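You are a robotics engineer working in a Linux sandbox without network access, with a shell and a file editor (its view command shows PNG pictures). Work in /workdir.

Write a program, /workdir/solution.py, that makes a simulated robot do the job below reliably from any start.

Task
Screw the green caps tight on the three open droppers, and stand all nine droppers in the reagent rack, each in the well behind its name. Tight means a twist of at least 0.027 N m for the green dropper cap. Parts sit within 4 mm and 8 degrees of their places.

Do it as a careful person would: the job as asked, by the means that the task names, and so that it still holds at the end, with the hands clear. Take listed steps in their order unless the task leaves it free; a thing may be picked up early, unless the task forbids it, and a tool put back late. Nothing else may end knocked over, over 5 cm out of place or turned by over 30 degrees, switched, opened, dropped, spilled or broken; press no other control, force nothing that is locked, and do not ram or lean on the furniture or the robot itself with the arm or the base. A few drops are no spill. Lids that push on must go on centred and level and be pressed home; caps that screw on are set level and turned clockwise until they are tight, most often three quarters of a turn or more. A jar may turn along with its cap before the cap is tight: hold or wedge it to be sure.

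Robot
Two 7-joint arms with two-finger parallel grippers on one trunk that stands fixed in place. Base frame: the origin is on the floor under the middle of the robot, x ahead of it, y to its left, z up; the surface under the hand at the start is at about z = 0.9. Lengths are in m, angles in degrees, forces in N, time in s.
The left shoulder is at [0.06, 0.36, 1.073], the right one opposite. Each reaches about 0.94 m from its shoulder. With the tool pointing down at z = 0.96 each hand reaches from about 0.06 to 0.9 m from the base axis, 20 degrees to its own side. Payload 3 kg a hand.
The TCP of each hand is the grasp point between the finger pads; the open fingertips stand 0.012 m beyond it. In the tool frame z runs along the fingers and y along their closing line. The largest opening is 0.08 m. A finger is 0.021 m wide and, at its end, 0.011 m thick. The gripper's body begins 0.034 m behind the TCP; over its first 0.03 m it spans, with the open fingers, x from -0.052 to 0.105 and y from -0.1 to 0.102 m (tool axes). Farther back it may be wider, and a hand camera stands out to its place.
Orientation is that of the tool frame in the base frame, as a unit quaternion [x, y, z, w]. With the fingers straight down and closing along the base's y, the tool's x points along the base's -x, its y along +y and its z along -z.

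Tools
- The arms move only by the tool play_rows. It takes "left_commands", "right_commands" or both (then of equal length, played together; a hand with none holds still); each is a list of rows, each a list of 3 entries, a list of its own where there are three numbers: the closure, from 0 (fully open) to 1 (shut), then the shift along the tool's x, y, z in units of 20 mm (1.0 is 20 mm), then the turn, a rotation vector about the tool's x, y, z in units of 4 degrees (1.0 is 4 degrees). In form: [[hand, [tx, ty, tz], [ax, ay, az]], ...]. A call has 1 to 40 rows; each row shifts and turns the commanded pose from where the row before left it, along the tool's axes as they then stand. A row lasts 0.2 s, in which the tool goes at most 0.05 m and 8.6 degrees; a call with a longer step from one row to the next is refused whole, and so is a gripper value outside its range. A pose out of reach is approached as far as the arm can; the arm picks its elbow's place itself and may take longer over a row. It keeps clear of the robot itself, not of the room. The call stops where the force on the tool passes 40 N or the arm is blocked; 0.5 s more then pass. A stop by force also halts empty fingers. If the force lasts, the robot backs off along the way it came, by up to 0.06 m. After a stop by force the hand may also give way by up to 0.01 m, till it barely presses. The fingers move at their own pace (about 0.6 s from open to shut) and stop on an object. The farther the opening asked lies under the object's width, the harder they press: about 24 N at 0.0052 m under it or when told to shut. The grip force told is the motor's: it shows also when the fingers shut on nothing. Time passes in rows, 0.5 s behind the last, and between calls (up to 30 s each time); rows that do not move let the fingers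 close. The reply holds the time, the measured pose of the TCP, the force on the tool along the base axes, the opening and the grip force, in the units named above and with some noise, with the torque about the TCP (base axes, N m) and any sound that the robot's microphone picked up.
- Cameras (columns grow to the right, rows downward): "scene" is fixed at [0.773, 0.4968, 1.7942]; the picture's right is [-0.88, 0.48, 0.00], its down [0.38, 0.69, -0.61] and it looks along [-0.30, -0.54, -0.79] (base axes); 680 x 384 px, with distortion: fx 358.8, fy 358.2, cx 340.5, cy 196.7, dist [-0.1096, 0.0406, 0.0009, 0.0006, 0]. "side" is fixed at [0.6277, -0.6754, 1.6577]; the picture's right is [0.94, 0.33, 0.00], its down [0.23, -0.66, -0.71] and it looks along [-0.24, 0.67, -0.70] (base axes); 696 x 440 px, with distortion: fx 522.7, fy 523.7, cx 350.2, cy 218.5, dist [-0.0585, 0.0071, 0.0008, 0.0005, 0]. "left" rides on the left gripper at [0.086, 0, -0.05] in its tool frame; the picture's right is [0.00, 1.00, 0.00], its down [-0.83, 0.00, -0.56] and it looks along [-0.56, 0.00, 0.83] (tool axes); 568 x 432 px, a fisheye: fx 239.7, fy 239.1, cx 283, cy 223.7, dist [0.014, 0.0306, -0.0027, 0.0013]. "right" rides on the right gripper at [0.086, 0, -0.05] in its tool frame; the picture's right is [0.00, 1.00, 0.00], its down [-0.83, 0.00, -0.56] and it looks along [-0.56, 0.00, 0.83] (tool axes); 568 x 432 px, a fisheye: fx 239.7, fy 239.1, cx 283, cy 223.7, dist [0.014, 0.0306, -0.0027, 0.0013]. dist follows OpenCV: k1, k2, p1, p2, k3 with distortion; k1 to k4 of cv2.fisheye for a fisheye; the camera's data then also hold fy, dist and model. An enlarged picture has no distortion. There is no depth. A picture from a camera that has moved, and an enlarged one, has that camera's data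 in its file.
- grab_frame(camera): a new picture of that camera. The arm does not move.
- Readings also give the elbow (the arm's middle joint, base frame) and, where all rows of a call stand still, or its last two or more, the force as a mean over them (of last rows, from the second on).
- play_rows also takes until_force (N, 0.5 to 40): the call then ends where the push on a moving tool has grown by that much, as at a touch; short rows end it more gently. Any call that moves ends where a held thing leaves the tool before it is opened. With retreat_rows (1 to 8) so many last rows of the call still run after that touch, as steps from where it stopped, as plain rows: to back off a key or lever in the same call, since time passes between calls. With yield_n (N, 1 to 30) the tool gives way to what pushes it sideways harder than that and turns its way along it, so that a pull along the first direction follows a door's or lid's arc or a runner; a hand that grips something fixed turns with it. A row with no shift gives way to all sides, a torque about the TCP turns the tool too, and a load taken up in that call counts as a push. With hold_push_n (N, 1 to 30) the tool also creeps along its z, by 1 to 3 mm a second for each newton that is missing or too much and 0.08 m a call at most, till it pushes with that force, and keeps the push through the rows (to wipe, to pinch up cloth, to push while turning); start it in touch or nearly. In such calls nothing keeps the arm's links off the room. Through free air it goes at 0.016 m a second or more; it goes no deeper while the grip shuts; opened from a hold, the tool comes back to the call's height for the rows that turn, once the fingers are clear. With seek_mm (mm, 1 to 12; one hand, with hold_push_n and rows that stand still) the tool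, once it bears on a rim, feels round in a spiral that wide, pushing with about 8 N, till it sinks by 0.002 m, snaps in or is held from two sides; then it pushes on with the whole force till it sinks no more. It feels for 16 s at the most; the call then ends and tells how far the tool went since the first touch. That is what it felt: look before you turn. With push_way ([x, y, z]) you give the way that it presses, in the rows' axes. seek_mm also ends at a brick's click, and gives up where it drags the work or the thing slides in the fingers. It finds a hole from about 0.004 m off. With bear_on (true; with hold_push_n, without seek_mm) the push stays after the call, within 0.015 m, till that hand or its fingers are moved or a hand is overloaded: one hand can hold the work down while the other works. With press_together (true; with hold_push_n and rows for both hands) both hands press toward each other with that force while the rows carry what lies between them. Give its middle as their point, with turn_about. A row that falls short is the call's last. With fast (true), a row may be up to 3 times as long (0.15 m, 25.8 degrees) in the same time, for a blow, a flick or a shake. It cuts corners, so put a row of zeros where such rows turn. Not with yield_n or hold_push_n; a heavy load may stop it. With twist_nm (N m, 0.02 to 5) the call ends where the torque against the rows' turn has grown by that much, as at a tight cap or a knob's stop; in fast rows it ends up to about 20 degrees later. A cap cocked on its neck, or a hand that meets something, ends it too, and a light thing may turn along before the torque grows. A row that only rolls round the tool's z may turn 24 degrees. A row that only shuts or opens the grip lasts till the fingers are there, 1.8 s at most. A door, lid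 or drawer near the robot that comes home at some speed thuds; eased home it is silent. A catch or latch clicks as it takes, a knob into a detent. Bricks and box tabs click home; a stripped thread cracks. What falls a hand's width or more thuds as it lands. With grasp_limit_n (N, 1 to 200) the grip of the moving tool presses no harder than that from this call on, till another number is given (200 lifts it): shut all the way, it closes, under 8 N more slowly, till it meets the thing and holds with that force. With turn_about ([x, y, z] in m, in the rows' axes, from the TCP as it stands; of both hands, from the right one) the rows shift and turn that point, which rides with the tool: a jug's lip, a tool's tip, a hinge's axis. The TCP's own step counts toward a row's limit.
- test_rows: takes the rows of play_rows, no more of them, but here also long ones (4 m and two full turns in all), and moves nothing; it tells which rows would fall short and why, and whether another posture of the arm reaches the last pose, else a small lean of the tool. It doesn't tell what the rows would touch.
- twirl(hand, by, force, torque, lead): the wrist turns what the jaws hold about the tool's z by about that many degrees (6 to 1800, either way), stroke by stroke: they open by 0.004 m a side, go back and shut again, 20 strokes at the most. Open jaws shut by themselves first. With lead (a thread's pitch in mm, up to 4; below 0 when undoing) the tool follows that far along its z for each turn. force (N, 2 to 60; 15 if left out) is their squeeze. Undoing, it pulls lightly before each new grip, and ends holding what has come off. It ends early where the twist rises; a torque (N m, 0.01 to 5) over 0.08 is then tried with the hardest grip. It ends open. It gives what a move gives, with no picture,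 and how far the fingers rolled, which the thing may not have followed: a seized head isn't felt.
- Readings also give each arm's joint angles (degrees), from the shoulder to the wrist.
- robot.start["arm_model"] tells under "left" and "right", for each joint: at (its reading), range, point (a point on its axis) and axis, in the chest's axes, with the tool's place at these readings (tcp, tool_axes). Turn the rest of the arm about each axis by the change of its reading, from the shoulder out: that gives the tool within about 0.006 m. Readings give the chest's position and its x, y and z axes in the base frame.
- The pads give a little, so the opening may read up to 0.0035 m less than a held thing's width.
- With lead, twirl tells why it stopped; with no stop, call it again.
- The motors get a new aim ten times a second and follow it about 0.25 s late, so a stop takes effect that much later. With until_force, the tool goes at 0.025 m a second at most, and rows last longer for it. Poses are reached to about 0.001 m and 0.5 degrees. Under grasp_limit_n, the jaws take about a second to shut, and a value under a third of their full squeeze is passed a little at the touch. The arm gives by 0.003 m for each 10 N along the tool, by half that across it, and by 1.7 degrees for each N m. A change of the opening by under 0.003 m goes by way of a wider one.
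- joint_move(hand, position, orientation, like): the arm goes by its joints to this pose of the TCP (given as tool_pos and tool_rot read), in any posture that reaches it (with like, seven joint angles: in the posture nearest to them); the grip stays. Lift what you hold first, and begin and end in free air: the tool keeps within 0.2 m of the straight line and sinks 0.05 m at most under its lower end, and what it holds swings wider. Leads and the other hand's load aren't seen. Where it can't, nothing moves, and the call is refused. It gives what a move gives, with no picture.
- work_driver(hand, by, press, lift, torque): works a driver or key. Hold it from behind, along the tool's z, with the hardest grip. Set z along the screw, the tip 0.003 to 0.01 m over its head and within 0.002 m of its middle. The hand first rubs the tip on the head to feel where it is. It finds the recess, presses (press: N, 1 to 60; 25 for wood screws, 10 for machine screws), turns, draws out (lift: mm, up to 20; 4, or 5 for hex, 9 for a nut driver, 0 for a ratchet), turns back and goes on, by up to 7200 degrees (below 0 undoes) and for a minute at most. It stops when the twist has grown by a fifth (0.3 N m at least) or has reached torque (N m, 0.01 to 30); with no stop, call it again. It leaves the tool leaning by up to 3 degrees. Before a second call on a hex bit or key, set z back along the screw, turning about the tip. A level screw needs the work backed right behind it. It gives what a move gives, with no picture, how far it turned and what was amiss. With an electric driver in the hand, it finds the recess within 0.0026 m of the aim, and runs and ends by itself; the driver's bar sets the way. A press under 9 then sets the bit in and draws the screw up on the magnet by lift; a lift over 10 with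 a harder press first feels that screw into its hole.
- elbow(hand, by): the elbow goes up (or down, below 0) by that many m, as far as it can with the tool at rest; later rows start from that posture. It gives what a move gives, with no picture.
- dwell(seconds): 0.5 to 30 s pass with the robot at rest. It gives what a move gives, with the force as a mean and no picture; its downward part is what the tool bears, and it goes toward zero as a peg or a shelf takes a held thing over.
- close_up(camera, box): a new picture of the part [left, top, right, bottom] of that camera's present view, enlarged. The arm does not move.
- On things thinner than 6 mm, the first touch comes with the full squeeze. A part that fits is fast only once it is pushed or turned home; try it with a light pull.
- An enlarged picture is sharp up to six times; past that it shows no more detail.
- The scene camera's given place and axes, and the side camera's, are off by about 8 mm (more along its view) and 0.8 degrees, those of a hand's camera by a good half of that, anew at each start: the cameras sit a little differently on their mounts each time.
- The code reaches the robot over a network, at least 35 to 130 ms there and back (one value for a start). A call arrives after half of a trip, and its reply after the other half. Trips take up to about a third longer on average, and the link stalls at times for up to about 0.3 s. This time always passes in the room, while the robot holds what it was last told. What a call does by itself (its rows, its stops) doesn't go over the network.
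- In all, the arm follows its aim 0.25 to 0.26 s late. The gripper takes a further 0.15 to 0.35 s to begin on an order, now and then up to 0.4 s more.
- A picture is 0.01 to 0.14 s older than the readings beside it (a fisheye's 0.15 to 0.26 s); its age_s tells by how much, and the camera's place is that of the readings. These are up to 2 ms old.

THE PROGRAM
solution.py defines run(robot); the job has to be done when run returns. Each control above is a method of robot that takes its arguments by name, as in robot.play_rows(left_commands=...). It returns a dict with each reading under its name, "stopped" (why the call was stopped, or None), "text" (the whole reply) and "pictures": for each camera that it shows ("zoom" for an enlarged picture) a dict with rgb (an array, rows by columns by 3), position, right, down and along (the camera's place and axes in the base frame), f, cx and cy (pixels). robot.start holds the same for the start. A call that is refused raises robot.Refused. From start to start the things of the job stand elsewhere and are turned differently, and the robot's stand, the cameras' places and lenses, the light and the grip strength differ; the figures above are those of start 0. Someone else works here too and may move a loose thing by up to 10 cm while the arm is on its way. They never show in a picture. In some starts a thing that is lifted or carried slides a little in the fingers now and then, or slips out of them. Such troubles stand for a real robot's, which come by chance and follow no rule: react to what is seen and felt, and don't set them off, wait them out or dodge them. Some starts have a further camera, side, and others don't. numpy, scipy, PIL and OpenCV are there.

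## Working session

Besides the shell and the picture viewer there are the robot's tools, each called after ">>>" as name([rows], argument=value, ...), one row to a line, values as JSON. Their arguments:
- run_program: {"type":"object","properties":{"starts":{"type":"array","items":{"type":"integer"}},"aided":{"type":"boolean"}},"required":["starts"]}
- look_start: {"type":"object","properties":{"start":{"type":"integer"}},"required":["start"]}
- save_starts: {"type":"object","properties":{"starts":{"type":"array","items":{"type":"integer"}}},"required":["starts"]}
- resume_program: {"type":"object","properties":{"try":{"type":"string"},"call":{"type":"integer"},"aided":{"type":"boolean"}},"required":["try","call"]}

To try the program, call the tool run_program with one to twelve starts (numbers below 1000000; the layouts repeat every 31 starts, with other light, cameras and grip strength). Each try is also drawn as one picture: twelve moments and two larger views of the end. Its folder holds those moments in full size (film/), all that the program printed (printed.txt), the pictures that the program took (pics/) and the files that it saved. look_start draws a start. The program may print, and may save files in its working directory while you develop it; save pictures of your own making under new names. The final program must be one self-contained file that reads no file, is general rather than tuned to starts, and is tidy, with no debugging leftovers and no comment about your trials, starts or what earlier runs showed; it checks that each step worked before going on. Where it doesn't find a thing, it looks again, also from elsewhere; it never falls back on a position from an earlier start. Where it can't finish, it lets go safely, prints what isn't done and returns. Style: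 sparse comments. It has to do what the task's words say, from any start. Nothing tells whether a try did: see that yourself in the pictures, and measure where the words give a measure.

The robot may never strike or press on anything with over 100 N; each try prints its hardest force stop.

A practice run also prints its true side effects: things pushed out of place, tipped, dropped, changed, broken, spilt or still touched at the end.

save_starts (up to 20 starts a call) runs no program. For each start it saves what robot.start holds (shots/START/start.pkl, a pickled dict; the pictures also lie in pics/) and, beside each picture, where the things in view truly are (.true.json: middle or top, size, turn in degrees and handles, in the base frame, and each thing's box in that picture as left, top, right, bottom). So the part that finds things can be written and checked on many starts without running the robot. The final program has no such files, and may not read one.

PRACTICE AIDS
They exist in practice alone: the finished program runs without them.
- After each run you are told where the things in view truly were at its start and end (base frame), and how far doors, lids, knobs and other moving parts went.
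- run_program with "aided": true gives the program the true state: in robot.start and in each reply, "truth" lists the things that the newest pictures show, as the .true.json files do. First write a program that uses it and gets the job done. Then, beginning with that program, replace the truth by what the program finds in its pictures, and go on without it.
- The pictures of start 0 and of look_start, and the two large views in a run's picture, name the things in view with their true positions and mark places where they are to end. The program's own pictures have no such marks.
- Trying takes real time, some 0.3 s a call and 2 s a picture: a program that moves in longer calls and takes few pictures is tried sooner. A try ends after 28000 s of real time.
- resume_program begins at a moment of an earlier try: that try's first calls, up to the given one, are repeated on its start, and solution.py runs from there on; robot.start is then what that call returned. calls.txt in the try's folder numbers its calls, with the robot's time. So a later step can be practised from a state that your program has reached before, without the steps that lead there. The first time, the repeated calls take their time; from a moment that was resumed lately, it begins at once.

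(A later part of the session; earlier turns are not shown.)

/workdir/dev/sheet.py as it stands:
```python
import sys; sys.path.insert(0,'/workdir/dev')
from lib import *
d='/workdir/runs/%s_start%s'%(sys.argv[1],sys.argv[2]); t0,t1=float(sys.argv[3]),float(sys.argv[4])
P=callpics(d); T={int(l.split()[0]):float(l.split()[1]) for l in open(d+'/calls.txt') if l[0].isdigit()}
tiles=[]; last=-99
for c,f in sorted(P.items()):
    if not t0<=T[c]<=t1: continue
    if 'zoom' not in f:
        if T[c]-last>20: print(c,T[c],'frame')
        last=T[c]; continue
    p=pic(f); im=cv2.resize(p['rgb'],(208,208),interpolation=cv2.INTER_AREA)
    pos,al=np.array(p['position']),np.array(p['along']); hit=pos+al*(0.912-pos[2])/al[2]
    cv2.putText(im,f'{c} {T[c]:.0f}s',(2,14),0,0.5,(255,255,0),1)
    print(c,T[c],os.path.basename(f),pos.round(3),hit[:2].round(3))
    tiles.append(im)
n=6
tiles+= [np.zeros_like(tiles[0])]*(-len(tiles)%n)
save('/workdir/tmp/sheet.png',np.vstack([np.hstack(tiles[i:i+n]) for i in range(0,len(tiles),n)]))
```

```bash
cd /workdir && python3 dev/sheet.py 032 133 205 420 | grep -v frame | cut -c1-110 && cp tmp/sheet.png tmp/sheet_a.png && python3 dev/sheet.py 032 133 735 870 | grep -v frame | cut -c1-110 && cp tmp/sheet.png tmp/sheet_b.png && python3 dev/sheet.py 032 134 205 660 | grep -v frame | cut -c1-110 && cp tmp/sheet.png tmp/sheet_c.png
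```

```text
98 210.0 120_zoom.png [0.562 0.132 1.064] [0.458 0.143]
104 227.3 128_zoom.png [0.656 0.215 1.036] [0.708 0.147]
148 327.5 177_zoom.png [0.656 0.213 1.062] [0.718 0.131]
156 345.4 186_zoom.png [0.405 0.16  1.03 ] [0.415 0.08 ]
164 364.9 195_zoom.png [0.784 0.07  1.165] [0.792 0.133]
171 383.7 203_zoom.png [0.409 0.161 1.082] [0.422 0.045]
173 387.4 205_zoom.png [0.331 0.066 1.081] [0.445 0.077]
175 390.8 207_zoom.png [0.354 0.066 1.108] [0.403 0.073]
188 410.8 221_zoom.png [ 3.760e-01 -1.000e-03  1.068e+00] [0.427 0.092]
357 742.2 401_zoom.png [ 0.547 -0.173  1.066] [ 0.65  -0.187]
400 828.5 446_zoom.png [ 0.644 -0.366  1.015] [ 0.616 -0.25 ]
99 216.9 121_zoom.png [0.374 0.134 1.066] [0.479 0.141]
104 226.5 127_zoom.png [0.574 0.161 1.062] [0.655 0.099]
146 319.8 174_zoom.png [0.589 0.177 1.016] [0.627 0.064]
150 332.1 178_zoom.png [0.606 0.08  1.068] [ 0.635 -0.024]
158 349.5 187_zoom.png [0.416 0.303 1.051] [0.464 0.221]
168 370.0 198_zoom.png [0.683 0.024 1.058] [0.652 0.043]
179 395.0 210_zoom.png [0.333 0.061 1.055] [0.369 0.069]
218 481.3 253_zoom.png [0.264 0.053 1.022] [0.389 0.075]
223 490.3 258_zoom.png [0.311 0.055 1.008] [0.374 0.071]
231 506.5 267_zoom.png [0.331 0.291 1.02 ] [0.404 0.281]
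271 596.1 309_zoom.png [0.541 0.264 1.044] [0.39  0.281]
277 613.3 315_zoom.png [0.314 0.285 0.954] [0.402 0.277]
```

View /workdir/tmp/sheet_a.png

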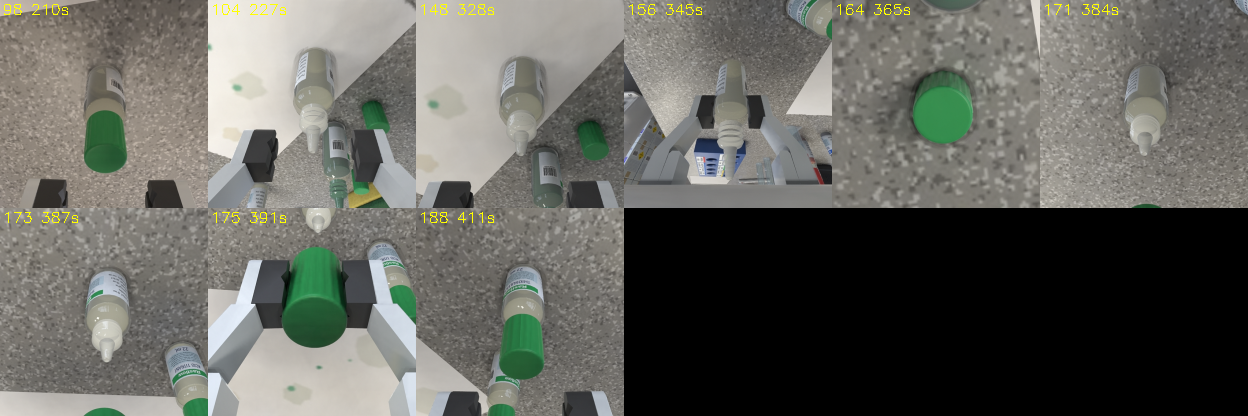

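View /workdir/tmp/sheet_b.png

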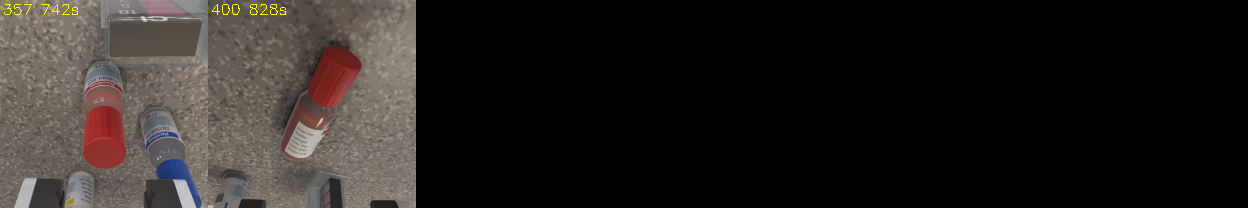

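View /workdir/tmp/sheet_c.png

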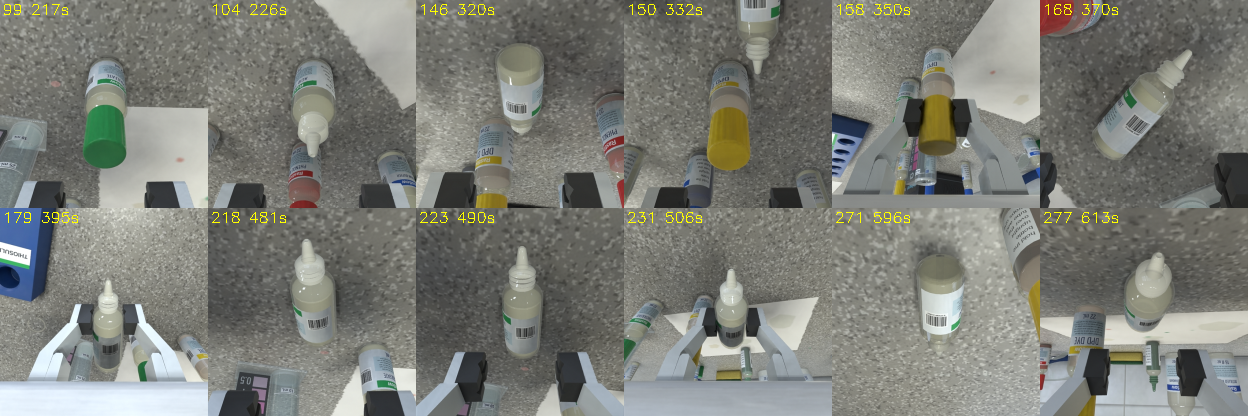

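>>> run_program(starts=[135,136,137,138,139,140,141,142,143,145,146,147])

```text
start 135: the program ran to its end; ended at 950 s after 494 calls; force stops 0; side effects: none; picture: runs/033_start135/film.png
truly, at the start (base frame, m): thiosulfate dropper middle [0.64, 0.26, 0.941], turned -102.0 degrees; alkalinity dye dropper middle [0.652, 0.18, 0.941], turned -70.0 degrees; acid titrant dropper middle [0.657, 0.116, 0.941], turned 28.0 degrees; dpd buffer dropper middle [0.615, -0.107, 0.94], turned -63.0 degrees; dpd dye dropper middle [0.598, -0.255, 0.94], turned -104.0 degrees; phenol red dropper middle [0.653, -0.014, 0.94], turned -94.0 degrees; calcium buffer dropper middle [0.763, -0.018, 0.94], turned -66.0 degrees; calcium dye dropper middle [0.763, -0.069, 0.94], turned -101.0 degrees; edta titrant dropper middle [0.753, -0.158, 0.94], turned -109.0 degrees; green dropper cap middle [0.72, 0.291, 0.913], turned 13.0 degrees; green dropper cap middle [0.76, 0.168, 0.913], turned -108.0 degrees; green dropper cap middle [0.792, 0.038, 0.913], turned -68.0 degrees; yellow dropper cap middle [0.598, -0.255, 0.971], turned -104.0 degrees; spa sample bottle cap middle [0.75, 0.46, 1.023], turned -84.0 degrees; yellow dropper cap middle [0.615, -0.107, 0.971], turned -63.0 degrees; photometer vial middle [0.54, -0.27, 0.936], turned -90.0 degrees
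truly, at the end (base frame, m): thiosulfate dropper middle [0.409, -0.145, 0.947], turned -156.0 degrees; alkalinity dye dropper middle [0.41, -0.204, 0.947], turned -48.0 degrees; acid titrant dropper middle [0.41, -0.26, 0.947], turned -91.0 degrees; dpd buffer dropper middle [0.409, -0.317, 0.947], turned -123.0 degrees; dpd dye dropper middle [0.409, -0.374, 0.947], turned -97.0 degrees; phenol red dropper middle [0.347, -0.175, 0.947], turned -72.0 degrees; calcium buffer dropper middle [0.348, -0.232, 0.947], turned -133.0 degrees; calcium dye dropper middle [0.348, -0.288, 0.947], turned -109.0 degrees; edta titrant dropper middle [0.348, -0.344, 0.947], turned -95.0 degrees; green dropper cap middle [0.409, -0.145, 0.979], turned 40.0 degrees; green dropper cap middle [0.41, -0.204, 0.979], turned -73.0 degrees; green dropper cap middle [0.41, -0.26, 0.979], turned -71.0 degrees; yellow dropper cap middle [0.409, -0.374, 0.978], turned -97.0 degrees; blue dropper cap middle [0.348, -0.344, 0.978], turned -95.0 degrees; sample cup middle [0.53, 0.6, 0.939], turned -90.0 degrees; yellow dropper cap middle [0.409, -0.317, 0.978], turned -123.0 degrees
truly, parts that move: zero button slides from 0 (shut) to 3 (open) mm: -0 at the start, -0 to -0 on the way, -0 at the end; photometer lid turns from 0 (shut) to 88 (open) degrees: 0 at the start, 0 to 0 on the way, 0 at the end; power button slides from 0 (shut) to 3 (open) mm: -0 at the start, -0 to -0 on the way, -0 at the end; read button slides from 0 (shut) to 3 (open) mm: -0 at the start, -0 to -0 on the way, -0 at the end
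The three green caps are tight, and all nine droppers stand in their wells.

start 136: the program ran to its end; ended at 1084 s after 570 calls; force stops 0; side effects: none; picture: runs/033_start136/film.png
truly, at the start (base frame, m): thiosulfate dropper middle [0.64, 0.36, 0.941], turned -102.0 degrees; alkalinity dye dropper middle [0.652, 0.28, 0.941], turned -70.0 degrees; acid titrant dropper middle [0.69, 0.111, 0.94], turned -78.0 degrees; dpd buffer dropper middle [0.634, 0.017, 0.94], turned -95.0 degrees; dpd dye dropper middle [0.657, -0.171, 0.94], turned -109.0 degrees; phenol red dropper middle [0.604, 0.093, 0.94], turned 29.0 degrees; calcium buffer dropper middle [0.654, 0.063, 0.94], turned -102.0 degrees; calcium dye dropper middle [0.642, -0.065, 0.94], turned -50.0 degrees; edta titrant dropper middle [0.742, 0.014, 0.94], turned -177.0 degrees; green dropper cap middle [0.789, 0.323, 0.913], turned -95.0 degrees; green dropper cap middle [0.748, 0.222, 0.913], turned -97.0 degrees; green dropper cap middle [0.779, 0.095, 0.913], turned -123.0 degrees; yellow dropper cap middle [0.657, -0.171, 0.971], turned -109.0 degrees; blue dropper cap middle [0.642, -0.065, 0.971], turned -50.0 degrees; photometer vial middle [0.54, -0.17, 0.936], turned -90.0 degrees; photometer vial middle [0.53, -0.24, 0.936], turned -90.0 degrees
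truly, at the end (base frame, m): thiosulfate dropper middle [0.409, -0.046, 0.947], turned -144.0 degrees; alkalinity dye dropper middle [0.41, -0.104, 0.947], turned -87.0 degrees; acid titrant dropper middle [0.409, -0.16, 0.947], turned -49.0 degrees; dpd buffer dropper middle [0.409, -0.217, 0.947], turned -73.0 degrees; dpd dye dropper middle [0.41, -0.274, 0.947], turned -152.0 degrees; phenol red dropper middle [0.348, -0.075, 0.947], turned 14.0 degrees; calcium buffer dropper middle [0.347, -0.131, 0.947], turned -33.0 degrees; calcium dye dropper middle [0.348, -0.188, 0.947], turned -87.0 degrees; edta titrant dropper middle [0.347, -0.246, 0.947], turned -161.0 degrees; green dropper cap middle [0.41, -0.104, 0.979], turned -89.0 degrees; green dropper cap middle [0.409, -0.046, 0.979], turned -56.0 degrees; green dropper cap middle [0.409, -0.16, 0.979], turned 7.0 degrees; spare paper towel middle [0.34, -0.63, 0.9]; pH comparator middle [0.572, 0.544, 0.947], turned -82.0 degrees; sample cup middle [0.53, 0.7, 0.939], turned -90.0 degrees; yellow dropper cap middle [0.41, -0.274, 0.978], turned -152.0 degrees
truly, parts that move: read button slides from 0 (shut) to 3 (open) mm: -0 at the start, -0 to -0 on the way, -0 at the end; power button slides from 0 (shut) to 3 (open) mm: -0 at the start, -0 to -0 on the way, -0 at the end; photometer lid turns from 0 (shut) to 88 (open) degrees: 0 at the start, 0 to 0 on the way, 0 at the end; zero button slides from 0 (shut) to 3 (open) mm: -0 at the start, -0 to -0 on the way, -0 at the end
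Looking again: a move was stopped: stopped in row 12 (left hand): the held thing left the tool; the commanded pose is now the measured one.
Looking again: the green capped dropper at (0.432, 0.217) is no longer there.
The three green caps are tight, and all nine droppers stand in their wells.

start 137: the program ran to its end; ended at 2617 s after 1339 calls; force stops 0; side effects: none; picture: runs/033_start137/film.png
truly, at the start (base frame, m): thiosulfate dropper middle [0.786, 0.178, 0.94], turned -86.0 degrees; alkalinity dye dropper middle [0.701, 0.229, 0.941], turned -82.0 degrees; acid titrant dropper middle [0.691, 0.132, 0.941], turned 132.0 degrees; dpd buffer dropper middle [0.677, 0.034, 0.94], turned -49.0 degrees; dpd dye dropper middle [0.686, -0.133, 0.94], turned -51.0 degrees; phenol red dropper middle [0.618, -0.073, 0.94], turned -76.0 degrees; calcium buffer dropper middle [0.766, 0.008, 0.94], turned -83.0 degrees; calcium dye dropper middle [0.772, -0.041, 0.94], turned 53.0 degrees; edta titrant dropper middle [0.802, -0.182, 0.94], turned 171.0 degrees; green dropper cap middle [0.854, 0.268, 0.913], turned -66.0 degrees; green dropper cap middle [0.839, 0.174, 0.913], turned 108.0 degrees; green dropper cap middle [0.831, 0.101, 0.913], turned -80.0 degrees; paper towel middle [0.645, 0.23, 0.9]; pH comparator middle [0.622, 0.494, 0.947], turned -82.0 degrees; red dropper cap middle [0.618, -0.073, 0.971], turned -76.0 degrees; spa sample bottle cap middle [0.8, 0.51, 1.023], turned -84.0 degrees
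truly, at the end (base frame, m): thiosulfate dropper middle [0.459, -0.096, 0.947], turned -93.0 degrees; alkalinity dye dropper middle [0.418, 0.215, 0.94], turned -119.0 degrees; acid titrant dropper middle [0.459, -0.209, 0.947], turned -93.0 degrees; dpd buffer dropper middle [0.46, -0.266, 0.947], turned -49.0 degrees; dpd dye dropper middle [0.461, -0.324, 0.947], turned -149.0 degrees; phenol red dropper middle [0.397, -0.125, 0.947], turned -62.0 degrees; calcium buffer dropper middle [0.398, -0.182, 0.947], turned -46.0 degrees; calcium dye dropper middle [0.397, -0.238, 0.947], turned -6.0 degrees; edta titrant dropper middle [0.398, -0.294, 0.947], turned -173.0 degrees; green dropper cap middle [0.943, 0.231, 0.913], turned -71.0 degrees; green dropper cap middle [0.459, -0.096, 0.979], turned 128.0 degrees; green dropper cap middle [0.459, -0.209, 0.979], turned 82.0 degrees; spare paper towel middle [0.39, -0.68, 0.9]; yellow dropper cap middle [0.461, -0.324, 0.978], turned -149.0 degrees; blue dropper cap middle [0.398, -0.294, 0.978], turned -173.0 degrees; sample cup middle [0.58, 0.65, 0.939], turned -90.0 degrees
truly, parts that move: power button slides from 0 (shut) to 3 (open) mm: -0 at the start, -0 to -0 on the way, -0 at the end; zero button slides from 0 (shut) to 3 (open) mm: -0 at the start, -0 to -0 on the way, -0 at the end; read button slides from 0 (shut) to 3 (open) mm: -0 at the start, -0 to -0 on the way, -0 at the end; photometer lid turns from 0 (shut) to 88 (open) degrees: 0 at the start, 0 to 0 on the way, 0 at the end
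Looking again: the fingers did not get hold of the green cap at (0.854, 0.269).
Looking again: no hand gets at the green cap at (0.944, 0.231).
Looking again: no hand gets at the green cap at (0.944, 0.231).
Looking again: no hand gets at the green cap at (0.944, 0.231).
Looking again: no hand gets at the green cap at (0.944, 0.231).
Looking again: no hand gets at the green cap at (0.944, 0.231).
Looking again: no hand gets at the green cap at (0.944, 0.231).
Looking again: no hand gets at the green cap at (0.944, 0.232).
Looking again: no hand gets at the green cap at (0.944, 0.231).
Looking again: a green cap or its dropper is not to be seen or got at.
Looking again: no hand gets at the green cap at (0.944, 0.231).
Looking again: no hand gets at the green cap at (0.944, 0.231).
Looking again: no hand gets at the green cap at (0.944, 0.231).
Looking again: no hand gets at the green cap at (0.944, 0.231).
Looking again: no hand gets at the green cap at (0.944, 0.232).
Looking again: no hand gets at the green cap at (0.944, 0.231).
Looking again: no hand gets at the green cap at (0.944, 0.232).
Looking again: no hand gets at the green cap at (0.944, 0.232).
Looking again: no hand gets at the green cap at (0.944, 0.231).
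Looking again: no hand gets at the green cap at (0.944, 0.232).
Looking again: no hand gets at the green cap at (0.944, 0.232).
Looking again: no hand gets at the green cap at (0.944, 0.231).
Looking again: no hand gets at the green cap at (0.944, 0.232).
Looking again: no hand gets at the green cap at (0.944, 0.231).
Looking again: no hand gets at the green cap at (0.944, 0.231).
Looking again: no hand gets at the green cap at (0.944, 0.232).
Looking again: no hand gets at the green cap at (0.944, 0.232).
Looking again: no hand gets at the green cap at (0.944, 0.231).
Looking again: no hand gets at the green cap at (0.944, 0.231).
Looking again: no hand gets at the green cap at (0.944, 0.231).
Not done: 1 of the three green caps not screwed tight.
Not in the rack: ALKALINITY DYE

start 138: the program ran to its end; ended at 1114 s after 583 calls; force stops 0; side effects: none; picture: runs/033_start138/film.png
truly, at the start (base frame, m): thiosulfate dropper middle [0.569, 0.447, 0.94], turned -93.0 degrees; alkalinity dye dropper middle [0.702, 0.28, 0.941], turned -70.0 degrees; acid titrant dropper middle [0.69, 0.2, 0.941], turned -85.0 degrees; dpd buffer dropper middle [0.754, -0.003, 0.94], turned -110.0 degrees; dpd dye dropper middle [0.655, -0.072, 0.94], turned -92.0 degrees; phenol red dropper middle [0.699, 0.08, 0.94], turned -78.0 degrees; calcium buffer dropper middle [0.766, 0.057, 0.94], turned -82.0 degrees; calcium dye dropper middle [0.704, 0.018, 0.94], turned -78.0 degrees; edta titrant dropper middle [0.674, -0.148, 0.94], turned -83.0 degrees; green dropper cap middle [0.861, 0.33, 0.913], turned -169.0 degrees; green dropper cap middle [0.801, 0.256, 0.913], turned -69.0 degrees; green dropper cap middle [0.76, 0.101, 0.913],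 turned 87.0 degrees; blue dropper cap middle [0.674, -0.148, 0.971], turned -83.0 degrees; yellow dropper cap middle [0.655, -0.072, 0.971], turned -92.0 degrees; photometer vial middle [0.59, -0.17, 0.936], turned -90.0 degrees; photometer vial middle [0.58, -0.24, 0.936], turned -90.0 degrees
truly, at the end (base frame, m): thiosulfate dropper middle [0.459, -0.046, 0.947], turned -148.0 degrees; alkalinity dye dropper middle [0.457, -0.103, 0.947], turned -52.0 degrees; acid titrant dropper middle [0.457, -0.16, 0.947], turned -100.0 degrees; dpd buffer dropper middle [0.456, -0.217, 0.947], turned 161.0 degrees; dpd dye dropper middle [0.453, -0.273, 0.947], turned -81.0 degrees; phenol red dropper middle [0.396, -0.074, 0.947], turned -126.0 degrees; calcium buffer dropper middle [0.395, -0.131, 0.947], turned -134.0 degrees; calcium dye dropper middle [0.393, -0.187, 0.947], turned -40.0 degrees; edta titrant dropper middle [0.392, -0.243, 0.947], turned -75.0 degrees; green dropper cap middle [0.457, -0.16, 0.979], turned -119.0 degrees; green dropper cap middle [0.459, -0.046, 0.979], turned 76.0 degrees; green dropper cap middle [0.457, -0.103, 0.979], turned 39.0 degrees; spare paper towel middle [0.39, -0.63, 0.9]; yellow dropper cap middle [0.453, -0.273, 0.978], turned -81.0 degrees; pH comparator middle [0.622, 0.544, 0.947], turned -82.0 degrees; sample cup middle [0.58, 0.7, 0.939], turned -90.0 degrees
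truly, parts that move: read button slides from 0 (shut) to 3 (open) mm: -0 at the start, -0 to -0 on the way, -0 at the end; power button slides from 0 (shut) to 3 (open) mm: -0 at the start, -0 to -0 on the way, -0 at the end; photometer lid turns from 0 (shut) to 88 (open) degrees: 0 at the start, 0 to 0 on the way, 0 at the end; zero button slides from 0 (shut) to 3 (open) mm: -0 at the start, -0 to -0 on the way, -0 at the end
The three green caps are tight, and all nine droppers stand in their wells.

start 139: the program ran to its end; ended at 1412 s after 737 calls; force stops 0; side effects: none; picture: runs/033_start139/film.png
truly, at the start (base frame, m): thiosulfate dropper middle [0.541, 0.288, 0.94], turned -94.0 degrees; alkalinity dye dropper middle [0.652, 0.13, 0.941], turned -70.0 degrees; acid titrant dropper middle [0.655, 0.07, 0.941], turned 137.0 degrees; dpd buffer dropper middle [0.53, -0.217, 0.94], turned -52.0 degrees; dpd dye dropper middle [0.653, -0.181, 0.94], turned 154.0 degrees; phenol red dropper middle [0.639, -0.067, 0.94], turned 32.0 degrees; calcium buffer dropper middle [0.692, -0.106, 0.94], turned 52.0 degrees; calcium dye dropper middle [0.69, -0.254, 0.94], turned 133.0 degrees; edta titrant dropper middle [0.721, -0.182, 0.94], turned -93.0 degrees; green dropper cap middle [0.773, 0.165, 0.913], turned -112.0 degrees; green dropper cap middle [0.753, 0.08, 0.913], turned -112.0 degrees; green dropper cap middle [0.712, -0.056, 0.913], turned -56.0 degrees; blue dropper cap middle [0.69, -0.254, 0.971], turned 133.0 degrees; yellow dropper cap middle [0.53, -0.217, 0.971], turned -52.0 degrees; photometer vial middle [0.54, -0.32, 0.936], turned -90.0 degrees; yellow dropper cap middle [0.653, -0.181, 0.971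], turned 154.0 degrees
truly, at the end (base frame, m): thiosulfate dropper middle [0.411, -0.196, 0.947], turned -94.0 degrees; alkalinity dye dropper middle [0.41, -0.252, 0.947], turned -95.0 degrees; acid titrant dropper middle [0.409, -0.311, 0.947], turned -105.0 degrees; dpd buffer dropper middle [0.41, -0.367, 0.947], turned -135.0 degrees; dpd dye dropper middle [0.409, -0.423, 0.947], turned -154.0 degrees; phenol red dropper middle [0.347, -0.224, 0.947], turned 47.0 degrees; calcium buffer dropper middle [0.348, -0.281, 0.947], turned 7.0 degrees; calcium dye dropper middle [0.348, -0.337, 0.947], turned -1.0 degrees; edta titrant dropper middle [0.348, -0.395, 0.947], turned -63.0 degrees; green dropper cap middle [0.411, -0.196, 0.979], turned -23.0 degrees; green dropper cap middle [0.41, -0.252, 0.979], turned -123.0 degrees; green dropper cap middle [0.409, -0.311, 0.979], turned 2.0 degrees; yellow dropper cap middle [0.409, -0.423, 0.978], turned -154.0 degrees; blue dropper cap middle [0.348, -0.395, 0.978], turned -63.0 degrees; yellow dropper cap middle [0.41, -0.367, 0.978], turned -135.0 degrees; blue dropper cap middle [0.348, -0.337, 0.978], turned -1.0 degrees
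truly, parts that move: photometer lid turns from 0 (shut) to 88 (open) degrees: 0 at the start, 0 to 0 on the way, 0 at the end; zero button slides from 0 (shut) to 3 (open) mm: -0 at the start, -0 to -0 on the way, -0 at the end; power button slides from 0 (shut) to 3 (open) mm: -0 at the start, -0 to -0 on the way, -0 at the end; read button slides from 0 (shut) to 3 (open) mm: -0 at the start, -0 to -0 on the way, -0 at the end
Looking again: a move was stopped: stopped in row 7 (left hand): the held thing left the tool; the commanded pose is now the measured one.
Looking again: joint_move was refused: it found no way there; nothing moved.
The three green caps are tight, and all nine droppers stand in their wells.

start 140: the program ran to its end; ended at 1125 s after 601 calls; force stops 0; side effects: none; picture: runs/033_start140/film.png
truly, at the start (base frame, m): thiosulfate dropper middle [0.69, 0.26, 0.941], turned -102.0 degrees; alkalinity dye dropper middle [0.776, 0.185, 0.94], turned -76.0 degrees; acid titrant dropper middle [0.69, 0.1, 0.941], turned -85.0 degrees; dpd buffer dropper middle [0.627, -0.148, 0.94], turned -85.0 degrees; dpd dye dropper middle [0.729, -0.13, 0.94], turned -86.0 degrees; phenol red dropper middle [0.706, -0.002, 0.94], turned 47.0 degrees; calcium buffer dropper middle [0.763, 0.014, 0.94], turned -67.0 degrees; calcium dye dropper middle [0.84, -0.227, 0.94], turned -116.0 degrees; edta titrant dropper middle [0.702, -0.083, 0.94], turned -119.0 degrees; green dropper cap middle [0.87, 0.201, 0.913], turned -143.0 degrees; green dropper cap middle [0.881, 0.13, 0.913], turned -61.0 degrees; green dropper cap middle [0.819, 0.137, 0.913], turned -50.0 degrees; yellow dropper cap middle [0.627, -0.148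, 0.971], turned -85.0 degrees; yellow dropper cap middle [0.729, -0.13, 0.971], turned -86.0 degrees; blue dropper cap middle [0.702, -0.083, 0.971], turned -119.0 degrees; paper towel middle [0.645, 0.18, 0.9]
truly, at the end (base frame, m): thiosulfate dropper middle [0.46, -0.146, 0.947], turned -72.0 degrees; alkalinity dye dropper middle [0.46, -0.203, 0.947], turned -93.0 degrees; acid titrant dropper middle [0.46, -0.261, 0.947], turned 44.0 degrees; dpd buffer dropper middle [0.461, -0.317, 0.947], turned -123.0 degrees; dpd dye dropper middle [0.459, -0.373, 0.947], turned -123.0 degrees; phenol red dropper middle [0.398, -0.174, 0.947], turned 18.0 degrees; calcium buffer dropper middle [0.399, -0.231, 0.947], turned -44.0 degrees; calcium dye dropper middle [0.398, -0.289, 0.947], turned 43.0 degrees; edta titrant dropper middle [0.398, -0.345, 0.947], turned -89.0 degrees; green dropper cap middle [0.46, -0.261, 0.979], turned 74.0 degrees; green dropper cap middle [0.46, -0.146, 0.979], turned 12.0 degrees; green dropper cap middle [0.46, -0.203, 0.979], turned -84.0 degrees; yellow dropper cap middle [0.459, -0.373, 0.978], turned -123.0 degrees; blue dropper cap middle [0.398, -0.345, 0.978], turned -89.0 degrees; yellow dropper cap middle [0.461, -0.317, 0.978], turned -123.0 degrees; blue dropper cap middle [0.398, -0.289, 0.978], turned 43.0 degrees
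truly, parts that move: zero button slides from 0 (shut) to 3 (open) mm: -0 at the start, -0 to -0 on the way, -0 at the end; power button slides from 0 (shut) to 3 (open) mm: -0 at the start, -0 to -0 on the way, -0 at the end; photometer lid turns from 0 (shut) to 88 (open) degrees: 0 at the start, 0 to 0 on the way, 0 at the end
The three green caps are tight, and all nine droppers stand in their wells.

start 141: the program ran to its end; ended at 943 s after 478 calls; force stops 0; side effects: none; picture: runs/033_start141/film.png
truly, at the start (base frame, m): thiosulfate dropper middle [0.64, 0.21, 0.941], turned -102.0 degrees; alkalinity dye dropper middle [0.652, 0.13, 0.941], turned -70.0 degrees; acid titrant dropper middle [0.623, 0.033, 0.941], turned -23.0 degrees; dpd buffer dropper middle [0.527, -0.239, 0.94], turned -101.0 degrees; dpd dye dropper middle [0.59, -0.162, 0.94], turned -113.0 degrees; phenol red dropper middle [0.664, -0.053, 0.94], turned -99.0 degrees; calcium buffer dropper middle [0.684, -0.153, 0.94], turned -90.0 degrees; calcium dye dropper middle [0.621, -0.214, 0.94], turned -71.0 degrees; edta titrant dropper middle [0.741, -0.115, 0.94], turned -73.0 degrees; green dropper cap middle [0.785, 0.211, 0.913], turned -96.0 degrees; green dropper cap middle [0.732, 0.14, 0.913], turned -70.0 degrees; green dropper cap middle [0.817, 0.083, 0.913], turned 140.0 degrees; yellow dropper cap middle [0.527, -0.239, 0.971], turned -101.0 degrees; blue dropper cap middle [0.621, -0.214, 0.971], turned -71.0 degrees; photometer vial middle [0.54, -0.32, 0.936], turned -90.0 degrees; yellow dropper cap middle [0.59, -0.162, 0.971], turned -113.0 degrees
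truly, at the end (base frame, m): thiosulfate dropper middle [0.41, -0.197, 0.947], turned -93.0 degrees; alkalinity dye dropper middle [0.41, -0.254, 0.947], turned 148.0 degrees; acid titrant dropper middle [0.409, -0.31, 0.947], turned -98.0 degrees; dpd buffer dropper middle [0.41, -0.367, 0.947], turned -116.0 degrees; dpd dye dropper middle [0.409, -0.424, 0.947], turned -136.0 degrees; phenol red dropper middle [0.347, -0.225, 0.947], turned -122.0 degrees; calcium buffer dropper middle [0.348, -0.282, 0.947], turned -128.0 degrees; calcium dye dropper middle [0.348, -0.338, 0.947], turned -93.0 degrees; edta titrant dropper middle [0.347, -0.395, 0.947], turned 9.0 degrees; green dropper cap middle [0.409, -0.31, 0.979], turned -128.0 degrees; green dropper cap middle [0.41, -0.197, 0.979], turned -64.0 degrees; green dropper cap middle [0.41, -0.254, 0.979], turned 71.0 degrees; yellow dropper cap middle [0.409, -0.424, 0.978], turned -136.0 degrees; blue dropper cap middle [0.347, -0.395, 0.978], turned 9.0 degrees; yellow dropper cap middle [0.41, -0.367, 0.978], turned -116.0 degrees; blue dropper cap middle [0.348, -0.338, 0.978], turned -93.0 degrees
truly, parts that move: photometer lid turns from 0 (shut) to 88 (open) degrees: 0 at the start, 0 to 0 on the way, 0 at the end; zero button slides from 0 (shut) to 3 (open) mm: -0 at the start, -0 to -0 on the way, -0 at the end; power button slides from 0 (shut) to 3 (open) mm: -0 at the start, -0 to -0 on the way, -0 at the end
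The three green caps are tight, and all nine droppers stand in their wells.

start 142: the program ran to its end; ended at 1038 s after 523 calls; force stops 0; side effects: none; picture: runs/033_start142/film.png
truly, at the start (base frame, m): thiosulfate dropper middle [0.629, 0.169, 0.941], turned -151.0 degrees; alkalinity dye dropper middle [0.652, 0.08, 0.941], turned -70.0 degrees; acid titrant dropper middle [0.643, -0.003, 0.941], turned -81.0 degrees; dpd buffer dropper middle [0.696, -0.263, 0.94], turned -94.0 degrees; dpd dye dropper middle [0.569, -0.304, 0.94], turned -90.0 degrees; phenol red dropper middle [0.673, -0.094, 0.94], turned -62.0 degrees; calcium buffer dropper middle [0.663, -0.16, 0.94], turned -119.0 degrees; calcium dye dropper middle [0.615, -0.089, 0.94], turned -103.0 degrees; edta titrant dropper middle [0.743, -0.358, 0.94], turned -99.0 degrees; green dropper cap middle [0.821, 0.061, 0.913], turned -176.0 degrees; green dropper cap middle [0.73, -0.021, 0.913], turned -69.0 degrees; green dropper cap middle [0.826, -0.048, 0.913], turned -99.0 degrees; yellow dropper cap middle [0.569, -0.304, 0.971], turned -90.0 degrees; photometer vial middle [0.54, -0.37, 0.936], turned -90.0 degrees; photometer vial middle [0.53, -0.44, 0.936], turned -90.0 degrees; reagent rack middle [0.368, -0.36, 0.915], turned -90.0 degrees
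truly, at the end (base frame, m): thiosulfate dropper middle [0.41, -0.246, 0.947], turned 120.0 degrees; alkalinity dye dropper middle [0.41, -0.303, 0.947], turned 155.0 degrees; acid titrant dropper middle [0.409, -0.359, 0.947], turned -88.0 degrees; dpd buffer dropper middle [0.409, -0.418, 0.947], turned 161.0 degrees; dpd dye dropper middle [0.41, -0.473, 0.947], turned -82.0 degrees; phenol red dropper middle [0.347, -0.274, 0.947], turned -100.0 degrees; calcium buffer dropper middle [0.347, -0.332, 0.947], turned 9.0 degrees; calcium dye dropper middle [0.347, -0.389, 0.947], turned -88.0 degrees; edta titrant dropper middle [0.348, -0.445, 0.947], turned -54.0 degrees; green dropper cap middle [0.409, -0.359, 0.979], turned -158.0 degrees; green dropper cap middle [0.41, -0.246, 0.979], turned 41.0 degrees; green dropper cap middle [0.41, -0.303, 0.979], turned -153.0 degrees; yellow dropper cap middle [0.41, -0.473, 0.978], turned -82.0 degrees; blue dropper cap middle [0.348, -0.445, 0.978], turned -54.0 degrees; yellow dropper cap middle [0.409, -0.418, 0.978], turned 161.0 degrees; blue dropper cap middle [0.347, -0.389, 0.978], turned -88.0 degrees
truly, parts that move: photometer lid turns from 0 (shut) to 88 (open) degrees: 0 at the start, 0 to 0 on the way, 0 at the end; zero button slides from 0 (shut) to 3 (open) mm: -0 at the start, -0 to -0 on the way, -0 at the end
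Looking again: a move was stopped: stopped in row 1 (left hand): the held thing left the tool; the commanded pose is now the measured one.
The three green caps are tight, and all nine droppers stand in their wells.

start 143: the program ran to its end; ended at 1029 s after 533 calls; force stops 0; side effects: none; picture: runs/033_start143/film.png
truly, at the start (base frame, m): thiosulfate dropper middle [0.693, 0.3, 0.941], turned -179.0 degrees; alkalinity dye dropper middle [0.702, 0.23, 0.941], turned -70.0 degrees; acid titrant dropper middle [0.69, 0.15, 0.941], turned -85.0 degrees; dpd buffer dropper middle [0.699, -0.143, 0.94], turned -110.0 degrees; dpd dye dropper middle [0.647, -0.072, 0.94], turned -146.0 degrees; phenol red dropper middle [0.702, 0.066, 0.94], turned 149.0 degrees; calcium buffer dropper middle [0.733, 0.001, 0.94], turned -123.0 degrees; calcium dye dropper middle [0.755, -0.069, 0.94], turned -86.0 degrees; edta titrant dropper middle [0.768, -0.154, 0.94], turned -93.0 degrees; green dropper cap middle [0.866, 0.228, 0.913], turned -88.0 degrees; green dropper cap middle [0.79, 0.209, 0.913], turned -114.0 degrees; green dropper cap middle [0.83, 0.017, 0.913], turned 47.0 degrees; photometer vial middle [0.58, -0.29, 0.936], turned -90.0 degrees; photometer vial middle [0.59, -0.22, 0.936], turned -90.0 degrees; zero button middle [0.73, -0.352, 0.966], slid to -0.0 (shut 0.0, open 0.003); yellow dropper cap middle [0.699, -0.143, 0.971], turned -110.0 degrees
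truly, at the end (base frame, m): thiosulfate dropper middle [0.459, -0.096, 0.947], turned -43.0 degrees; alkalinity dye dropper middle [0.459, -0.153, 0.947], turned -89.0 degrees; acid titrant dropper middle [0.459, -0.21, 0.947], turned -109.0 degrees; dpd buffer dropper middle [0.459, -0.266, 0.947], turned -80.0 degrees; dpd dye dropper middle [0.459, -0.325, 0.947], turned -86.0 degrees; phenol red dropper middle [0.398, -0.126, 0.947], turned 81.0 degrees; calcium buffer dropper middle [0.398, -0.181, 0.947], turned -47.0 degrees; calcium dye dropper middle [0.398, -0.239, 0.947], turned -18.0 degrees; edta titrant dropper middle [0.397, -0.295, 0.947], turned -123.0 degrees; green dropper cap middle [0.459, -0.096, 0.979], turned 142.0 degrees; green dropper cap middle [0.459, -0.21, 0.979], turned -131.0 degrees; green dropper cap middle [0.459, -0.153, 0.979], turned -94.0 degrees; spare paper towel middle [0.39, -0.68, 0.9]; yellow dropper cap middle [0.459, -0.325, 0.978], turned -86.0 degrees; blue dropper cap middle [0.397, -0.295, 0.978], turned -123.0 degrees; sample cup middle [0.58, 0.65, 0.939], turned -90.0 degrees
truly, parts that move: zero button slides from 0 (shut) to 3 (open) mm: -0 at the start, -0 to -0 on the way, -0 at the end; power button slides from 0 (shut) to 3 (open) mm: -0 at the start, -0 to -0 on the way, -0 at the end; photometer lid turns from 0 (shut) to 88 (open) degrees: 0 at the start, 0 to 0 on the way, 0 at the end; read button slides from 0 (shut) to 3 (open) mm: -0 at the start, -0 to -0 on the way, -0 at the end
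Looking again: a move was stopped: stopped in row 7 (left hand): the held thing left the tool; the commanded pose is now the measured one.
The three green caps are tight, and all nine droppers stand in their wells.

start 145: the program ran to its end; ended at 901 s after 478 calls; force stops 0; side effects: none; picture: runs/033_start145/film.png
truly, at the start (base frame, m): thiosulfate dropper middle [0.638, 0.326, 0.941], turned -36.0 degrees; alkalinity dye dropper middle [0.659, 0.215, 0.941], turned 170.0 degrees; acid titrant dropper middle [0.639, 0.148, 0.941], turned -86.0 degrees; dpd buffer dropper middle [0.658, -0.017, 0.94], turned -43.0 degrees; dpd dye dropper middle [0.603, -0.218, 0.94], turned -78.0 degrees; phenol red dropper middle [0.522, -0.091, 0.94], turned -61.0 degrees; calcium buffer dropper middle [0.636, -0.07, 0.94], turned 23.0 degrees; calcium dye dropper middle [0.695, -0.111, 0.94], turned -70.0 degrees; edta titrant dropper middle [0.757, -0.145, 0.94], turned -99.0 degrees; green dropper cap middle [0.787, 0.239, 0.913], turned -107.0 degrees; green dropper cap middle [0.79, 0.196, 0.913], turned -110.0 degrees; green dropper cap middle [0.725, 0.06, 0.913], turned -65.0 degrees; yellow dropper cap middle [0.603, -0.218, 0.971], turned -78.0 degrees; blue dropper cap middle [0.695, -0.111, 0.971], turned -70.0 degrees; blue dropper cap middle [0.636, -0.07, 0.971], turned 23.0 degrees; red dropper cap middle [0.522, -0.091, 0.971], turned -61.0 degrees
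truly, at the end (base frame, m): thiosulfate dropper middle [0.409, -0.095, 0.947], turned -89.0 degrees; alkalinity dye dropper middle [0.41, -0.153, 0.947], turned -101.0 degrees; acid titrant dropper middle [0.41, -0.21, 0.947], turned -48.0 degrees; dpd buffer dropper middle [0.409, -0.267, 0.947], turned -52.0 degrees; dpd dye dropper middle [0.411, -0.324, 0.947], turned -86.0 degrees; phenol red dropper middle [0.347, -0.124, 0.947], turned -106.0 degrees; calcium buffer dropper middle [0.347, -0.182, 0.947], turned -127.0 degrees; calcium dye dropper middle [0.347, -0.238, 0.947], turned -24.0 degrees; edta titrant dropper middle [0.348, -0.295, 0.947], turned -92.0 degrees; green dropper cap middle [0.41, -0.21, 0.979], turned -93.0 degrees; green dropper cap middle [0.41, -0.153, 0.979], turned 68.0 degrees; green dropper cap middle [0.409, -0.095, 0.979], turned 7.0 degrees; yellow dropper cap middle [0.411, -0.324, 0.978], turned -86.0 degrees; sample cup middle [0.53, 0.65, 0.939], turned -90.0 degrees; spare paper towel middle [0.34, -0.68, 0.9]; blue dropper cap middle [0.348, -0.295, 0.978], turned -92.0 degrees
truly, parts that move: power button slides from 0 (shut) to 3 (open) mm: -0 at the start, -0 to -0 on the way, -0 at the end; zero button slides from 0 (shut) to 3 (open) mm: -0 at the start, -0 to -0 on the way, -0 at the end; read button slides from 0 (shut) to 3 (open) mm: -0 at the start, -0 to -0 on the way, -0 at the end; photometer lid turns from 0 (shut) to 88 (open) degrees: 0 at the start, 0 to 0 on the way, 0 at the end
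The three green caps are tight, and all nine droppers stand in their wells.

start 146: the program ran to its end; ended at 978 s after 525 calls; force stops 0; side effects: none; picture: runs/033_start146/film.png
truly, at the start (base frame, m): thiosulfate dropper middle [0.69, 0.21, 0.941], turned -102.0 degrees; alkalinity dye dropper middle [0.702, 0.13, 0.941], turned -70.0 degrees; acid titrant dropper middle [0.69, 0.048, 0.941], turned -95.0 degrees; dpd buffer dropper middle [0.705, -0.143, 0.94], turned -152.0 degrees; dpd dye dropper middle [0.589, -0.253, 0.94], turned -67.0 degrees; phenol red dropper middle [0.725, -0.059, 0.94], turned 180.0 degrees; calcium buffer dropper middle [0.714, -0.21, 0.94], turned -82.0 degrees; calcium dye dropper middle [0.772, -0.093, 0.94], turned -70.0 degrees; edta titrant dropper middle [0.828, -0.163, 0.94], turned -86.0 degrees; green dropper cap middle [0.787, 0.142, 0.913], turned -120.0 degrees; green dropper cap middle [0.858, 0.071, 0.913], turned -126.0 degrees; green dropper cap middle [0.832, -0.055, 0.913], turned -77.0 degrees; yellow dropper cap middle [0.589, -0.253, 0.971], turned -67.0 degrees; pH comparator middle [0.622, 0.394, 0.947], turned -82.0 degrees; photometer vial middle [0.59, -0.32, 0.936], turned -90.0 degrees; spa sample bottle cap middle [0.8, 0.41, 1.023], turned -84.0 degrees
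truly, at the end (base frame, m): thiosulfate dropper middle [0.459, -0.197, 0.947], turned -51.0 degrees; alkalinity dye dropper middle [0.46, -0.253, 0.947], turned -92.0 degrees; acid titrant dropper middle [0.459, -0.309, 0.947], turned -127.0 degrees; dpd buffer dropper middle [0.459, -0.367, 0.947], turned 126.0 degrees; dpd dye dropper middle [0.459, -0.425, 0.947], turned -112.0 degrees; phenol red dropper middle [0.397, -0.225, 0.947], turned -75.0 degrees; calcium buffer dropper middle [0.398, -0.282, 0.947], turned -135.0 degrees; calcium dye dropper middle [0.397, -0.338, 0.947], turned -85.0 degrees; edta titrant dropper middle [0.397, -0.395, 0.947], turned -146.0 degrees; green dropper cap middle [0.459, -0.309, 0.979], turned 27.0 degrees; green dropper cap middle [0.459, -0.197, 0.979], turned -24.0 degrees; green dropper cap middle [0.46, -0.253, 0.979], turned 146.0 degrees; yellow dropper cap middle [0.459, -0.425, 0.978], turned -112.0 degrees; blue dropper cap middle [0.397, -0.395, 0.978], turned -146.0 degrees; yellow dropper cap middle [0.459, -0.367, 0.978], turned 126.0 degrees; blue dropper cap middle [0.397, -0.338, 0.978], turned -85.0 degrees
truly, parts that move: zero button slides from 0 (shut) to 3 (open) mm: -0 at the start, -0 to -0 on the way, -0 at the end; photometer lid turns from 0 (shut) to 88 (open) degrees: 0 at the start, 0 to 0 on the way, 0 at the end; power button slides from 0 (shut) to 3 (open) mm: -0 at the start, -0 to -0 on the way, -0 at the end
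The three green caps are tight, and all nine droppers stand in their wells.

start 147: the program ran to its end; ended at 878 s after 458 calls; force stops 0; side effects: none; picture: runs/033_start147/film.png
truly, at the start (base frame, m): thiosulfate dropper middle [0.577, 0.245, 0.94], turned -42.0 degrees; alkalinity dye dropper middle [0.652, 0.08, 0.941], turned -70.0 degrees; acid titrant dropper middle [0.64, 0.0, 0.941], turned -85.0 degrees; dpd buffer dropper middle [0.607, -0.208, 0.94], turned -53.0 degrees; dpd dye dropper middle [0.55, -0.266, 0.94], turned -70.0 degrees; phenol red dropper middle [0.619, -0.117, 0.94], turned -102.0 degrees; calcium buffer dropper middle [0.756, -0.107, 0.94], turned -62.0 degrees; calcium dye dropper middle [0.736, -0.21, 0.94], turned -120.0 degrees; edta titrant dropper middle [0.675, -0.175, 0.94], turned -141.0 degrees; green dropper cap middle [0.815, 0.065, 0.913], turned -76.0 degrees; green dropper cap middle [0.825, 0.003, 0.913], turned -98.0 degrees; green dropper cap middle [0.737, 0.026, 0.913], turned -91.0 degrees; yellow dropper cap middle [0.55, -0.266, 0.971], turned -70.0 degrees; yellow dropper cap middle [0.607, -0.208, 0.971], turned -53.0 degrees; photometer vial middle [0.54, -0.37, 0.936], turned -90.0 degrees; blue dropper cap middle [0.675, -0.175, 0.971], turned -141.0 degrees
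truly, at the end (base frame, m): thiosulfate dropper middle [0.409, -0.247, 0.947], turned -93.0 degrees; alkalinity dye dropper middle [0.409, -0.304, 0.947], turned -99.0 degrees; acid titrant dropper middle [0.409, -0.36, 0.947], turned -101.0 degrees; dpd buffer dropper middle [0.41, -0.417, 0.947], turned -15.0 degrees; dpd dye dropper middle [0.409, -0.473, 0.947], turned -115.0 degrees; phenol red dropper middle [0.348, -0.275, 0.947], turned -154.0 degrees; calcium buffer dropper middle [0.348, -0.332, 0.947], turned -122.0 degrees; calcium dye dropper middle [0.348, -0.388, 0.947], turned -45.0 degrees; edta titrant dropper middle [0.347, -0.445, 0.947], turned -81.0 degrees; green dropper cap middle [0.409, -0.36, 0.979], turned -80.0 degrees; green dropper cap middle [0.409, -0.304, 0.979], turned 71.0 degrees; green dropper cap middle [0.409, -0.247, 0.979], turned 56.0 degrees; yellow dropper cap middle [0.409, -0.473, 0.978], turned -115.0 degrees; blue dropper cap middle [0.347, -0.445, 0.978], turned -81.0 degrees; yellow dropper cap middle [0.41, -0.417, 0.978], turned -15.0 degrees; blue dropper cap middle [0.348, -0.388, 0.978], turned -45.0 degrees
truly, parts that move: photometer lid turns from 0 (shut) to 88 (open) degrees: 0 at the start, 0 to 0 on the way, 0 at the end; zero button slides from 0 (shut) to 3 (open) mm: -0 at the start, -0 to -0 on the way, -0 at the end; power button slides from 0 (shut) to 3 (open) mm: -0 at the start, -0 to -0 on the way, -0 at the end
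The three green caps are tight, and all nine droppers stand in their wells.
```

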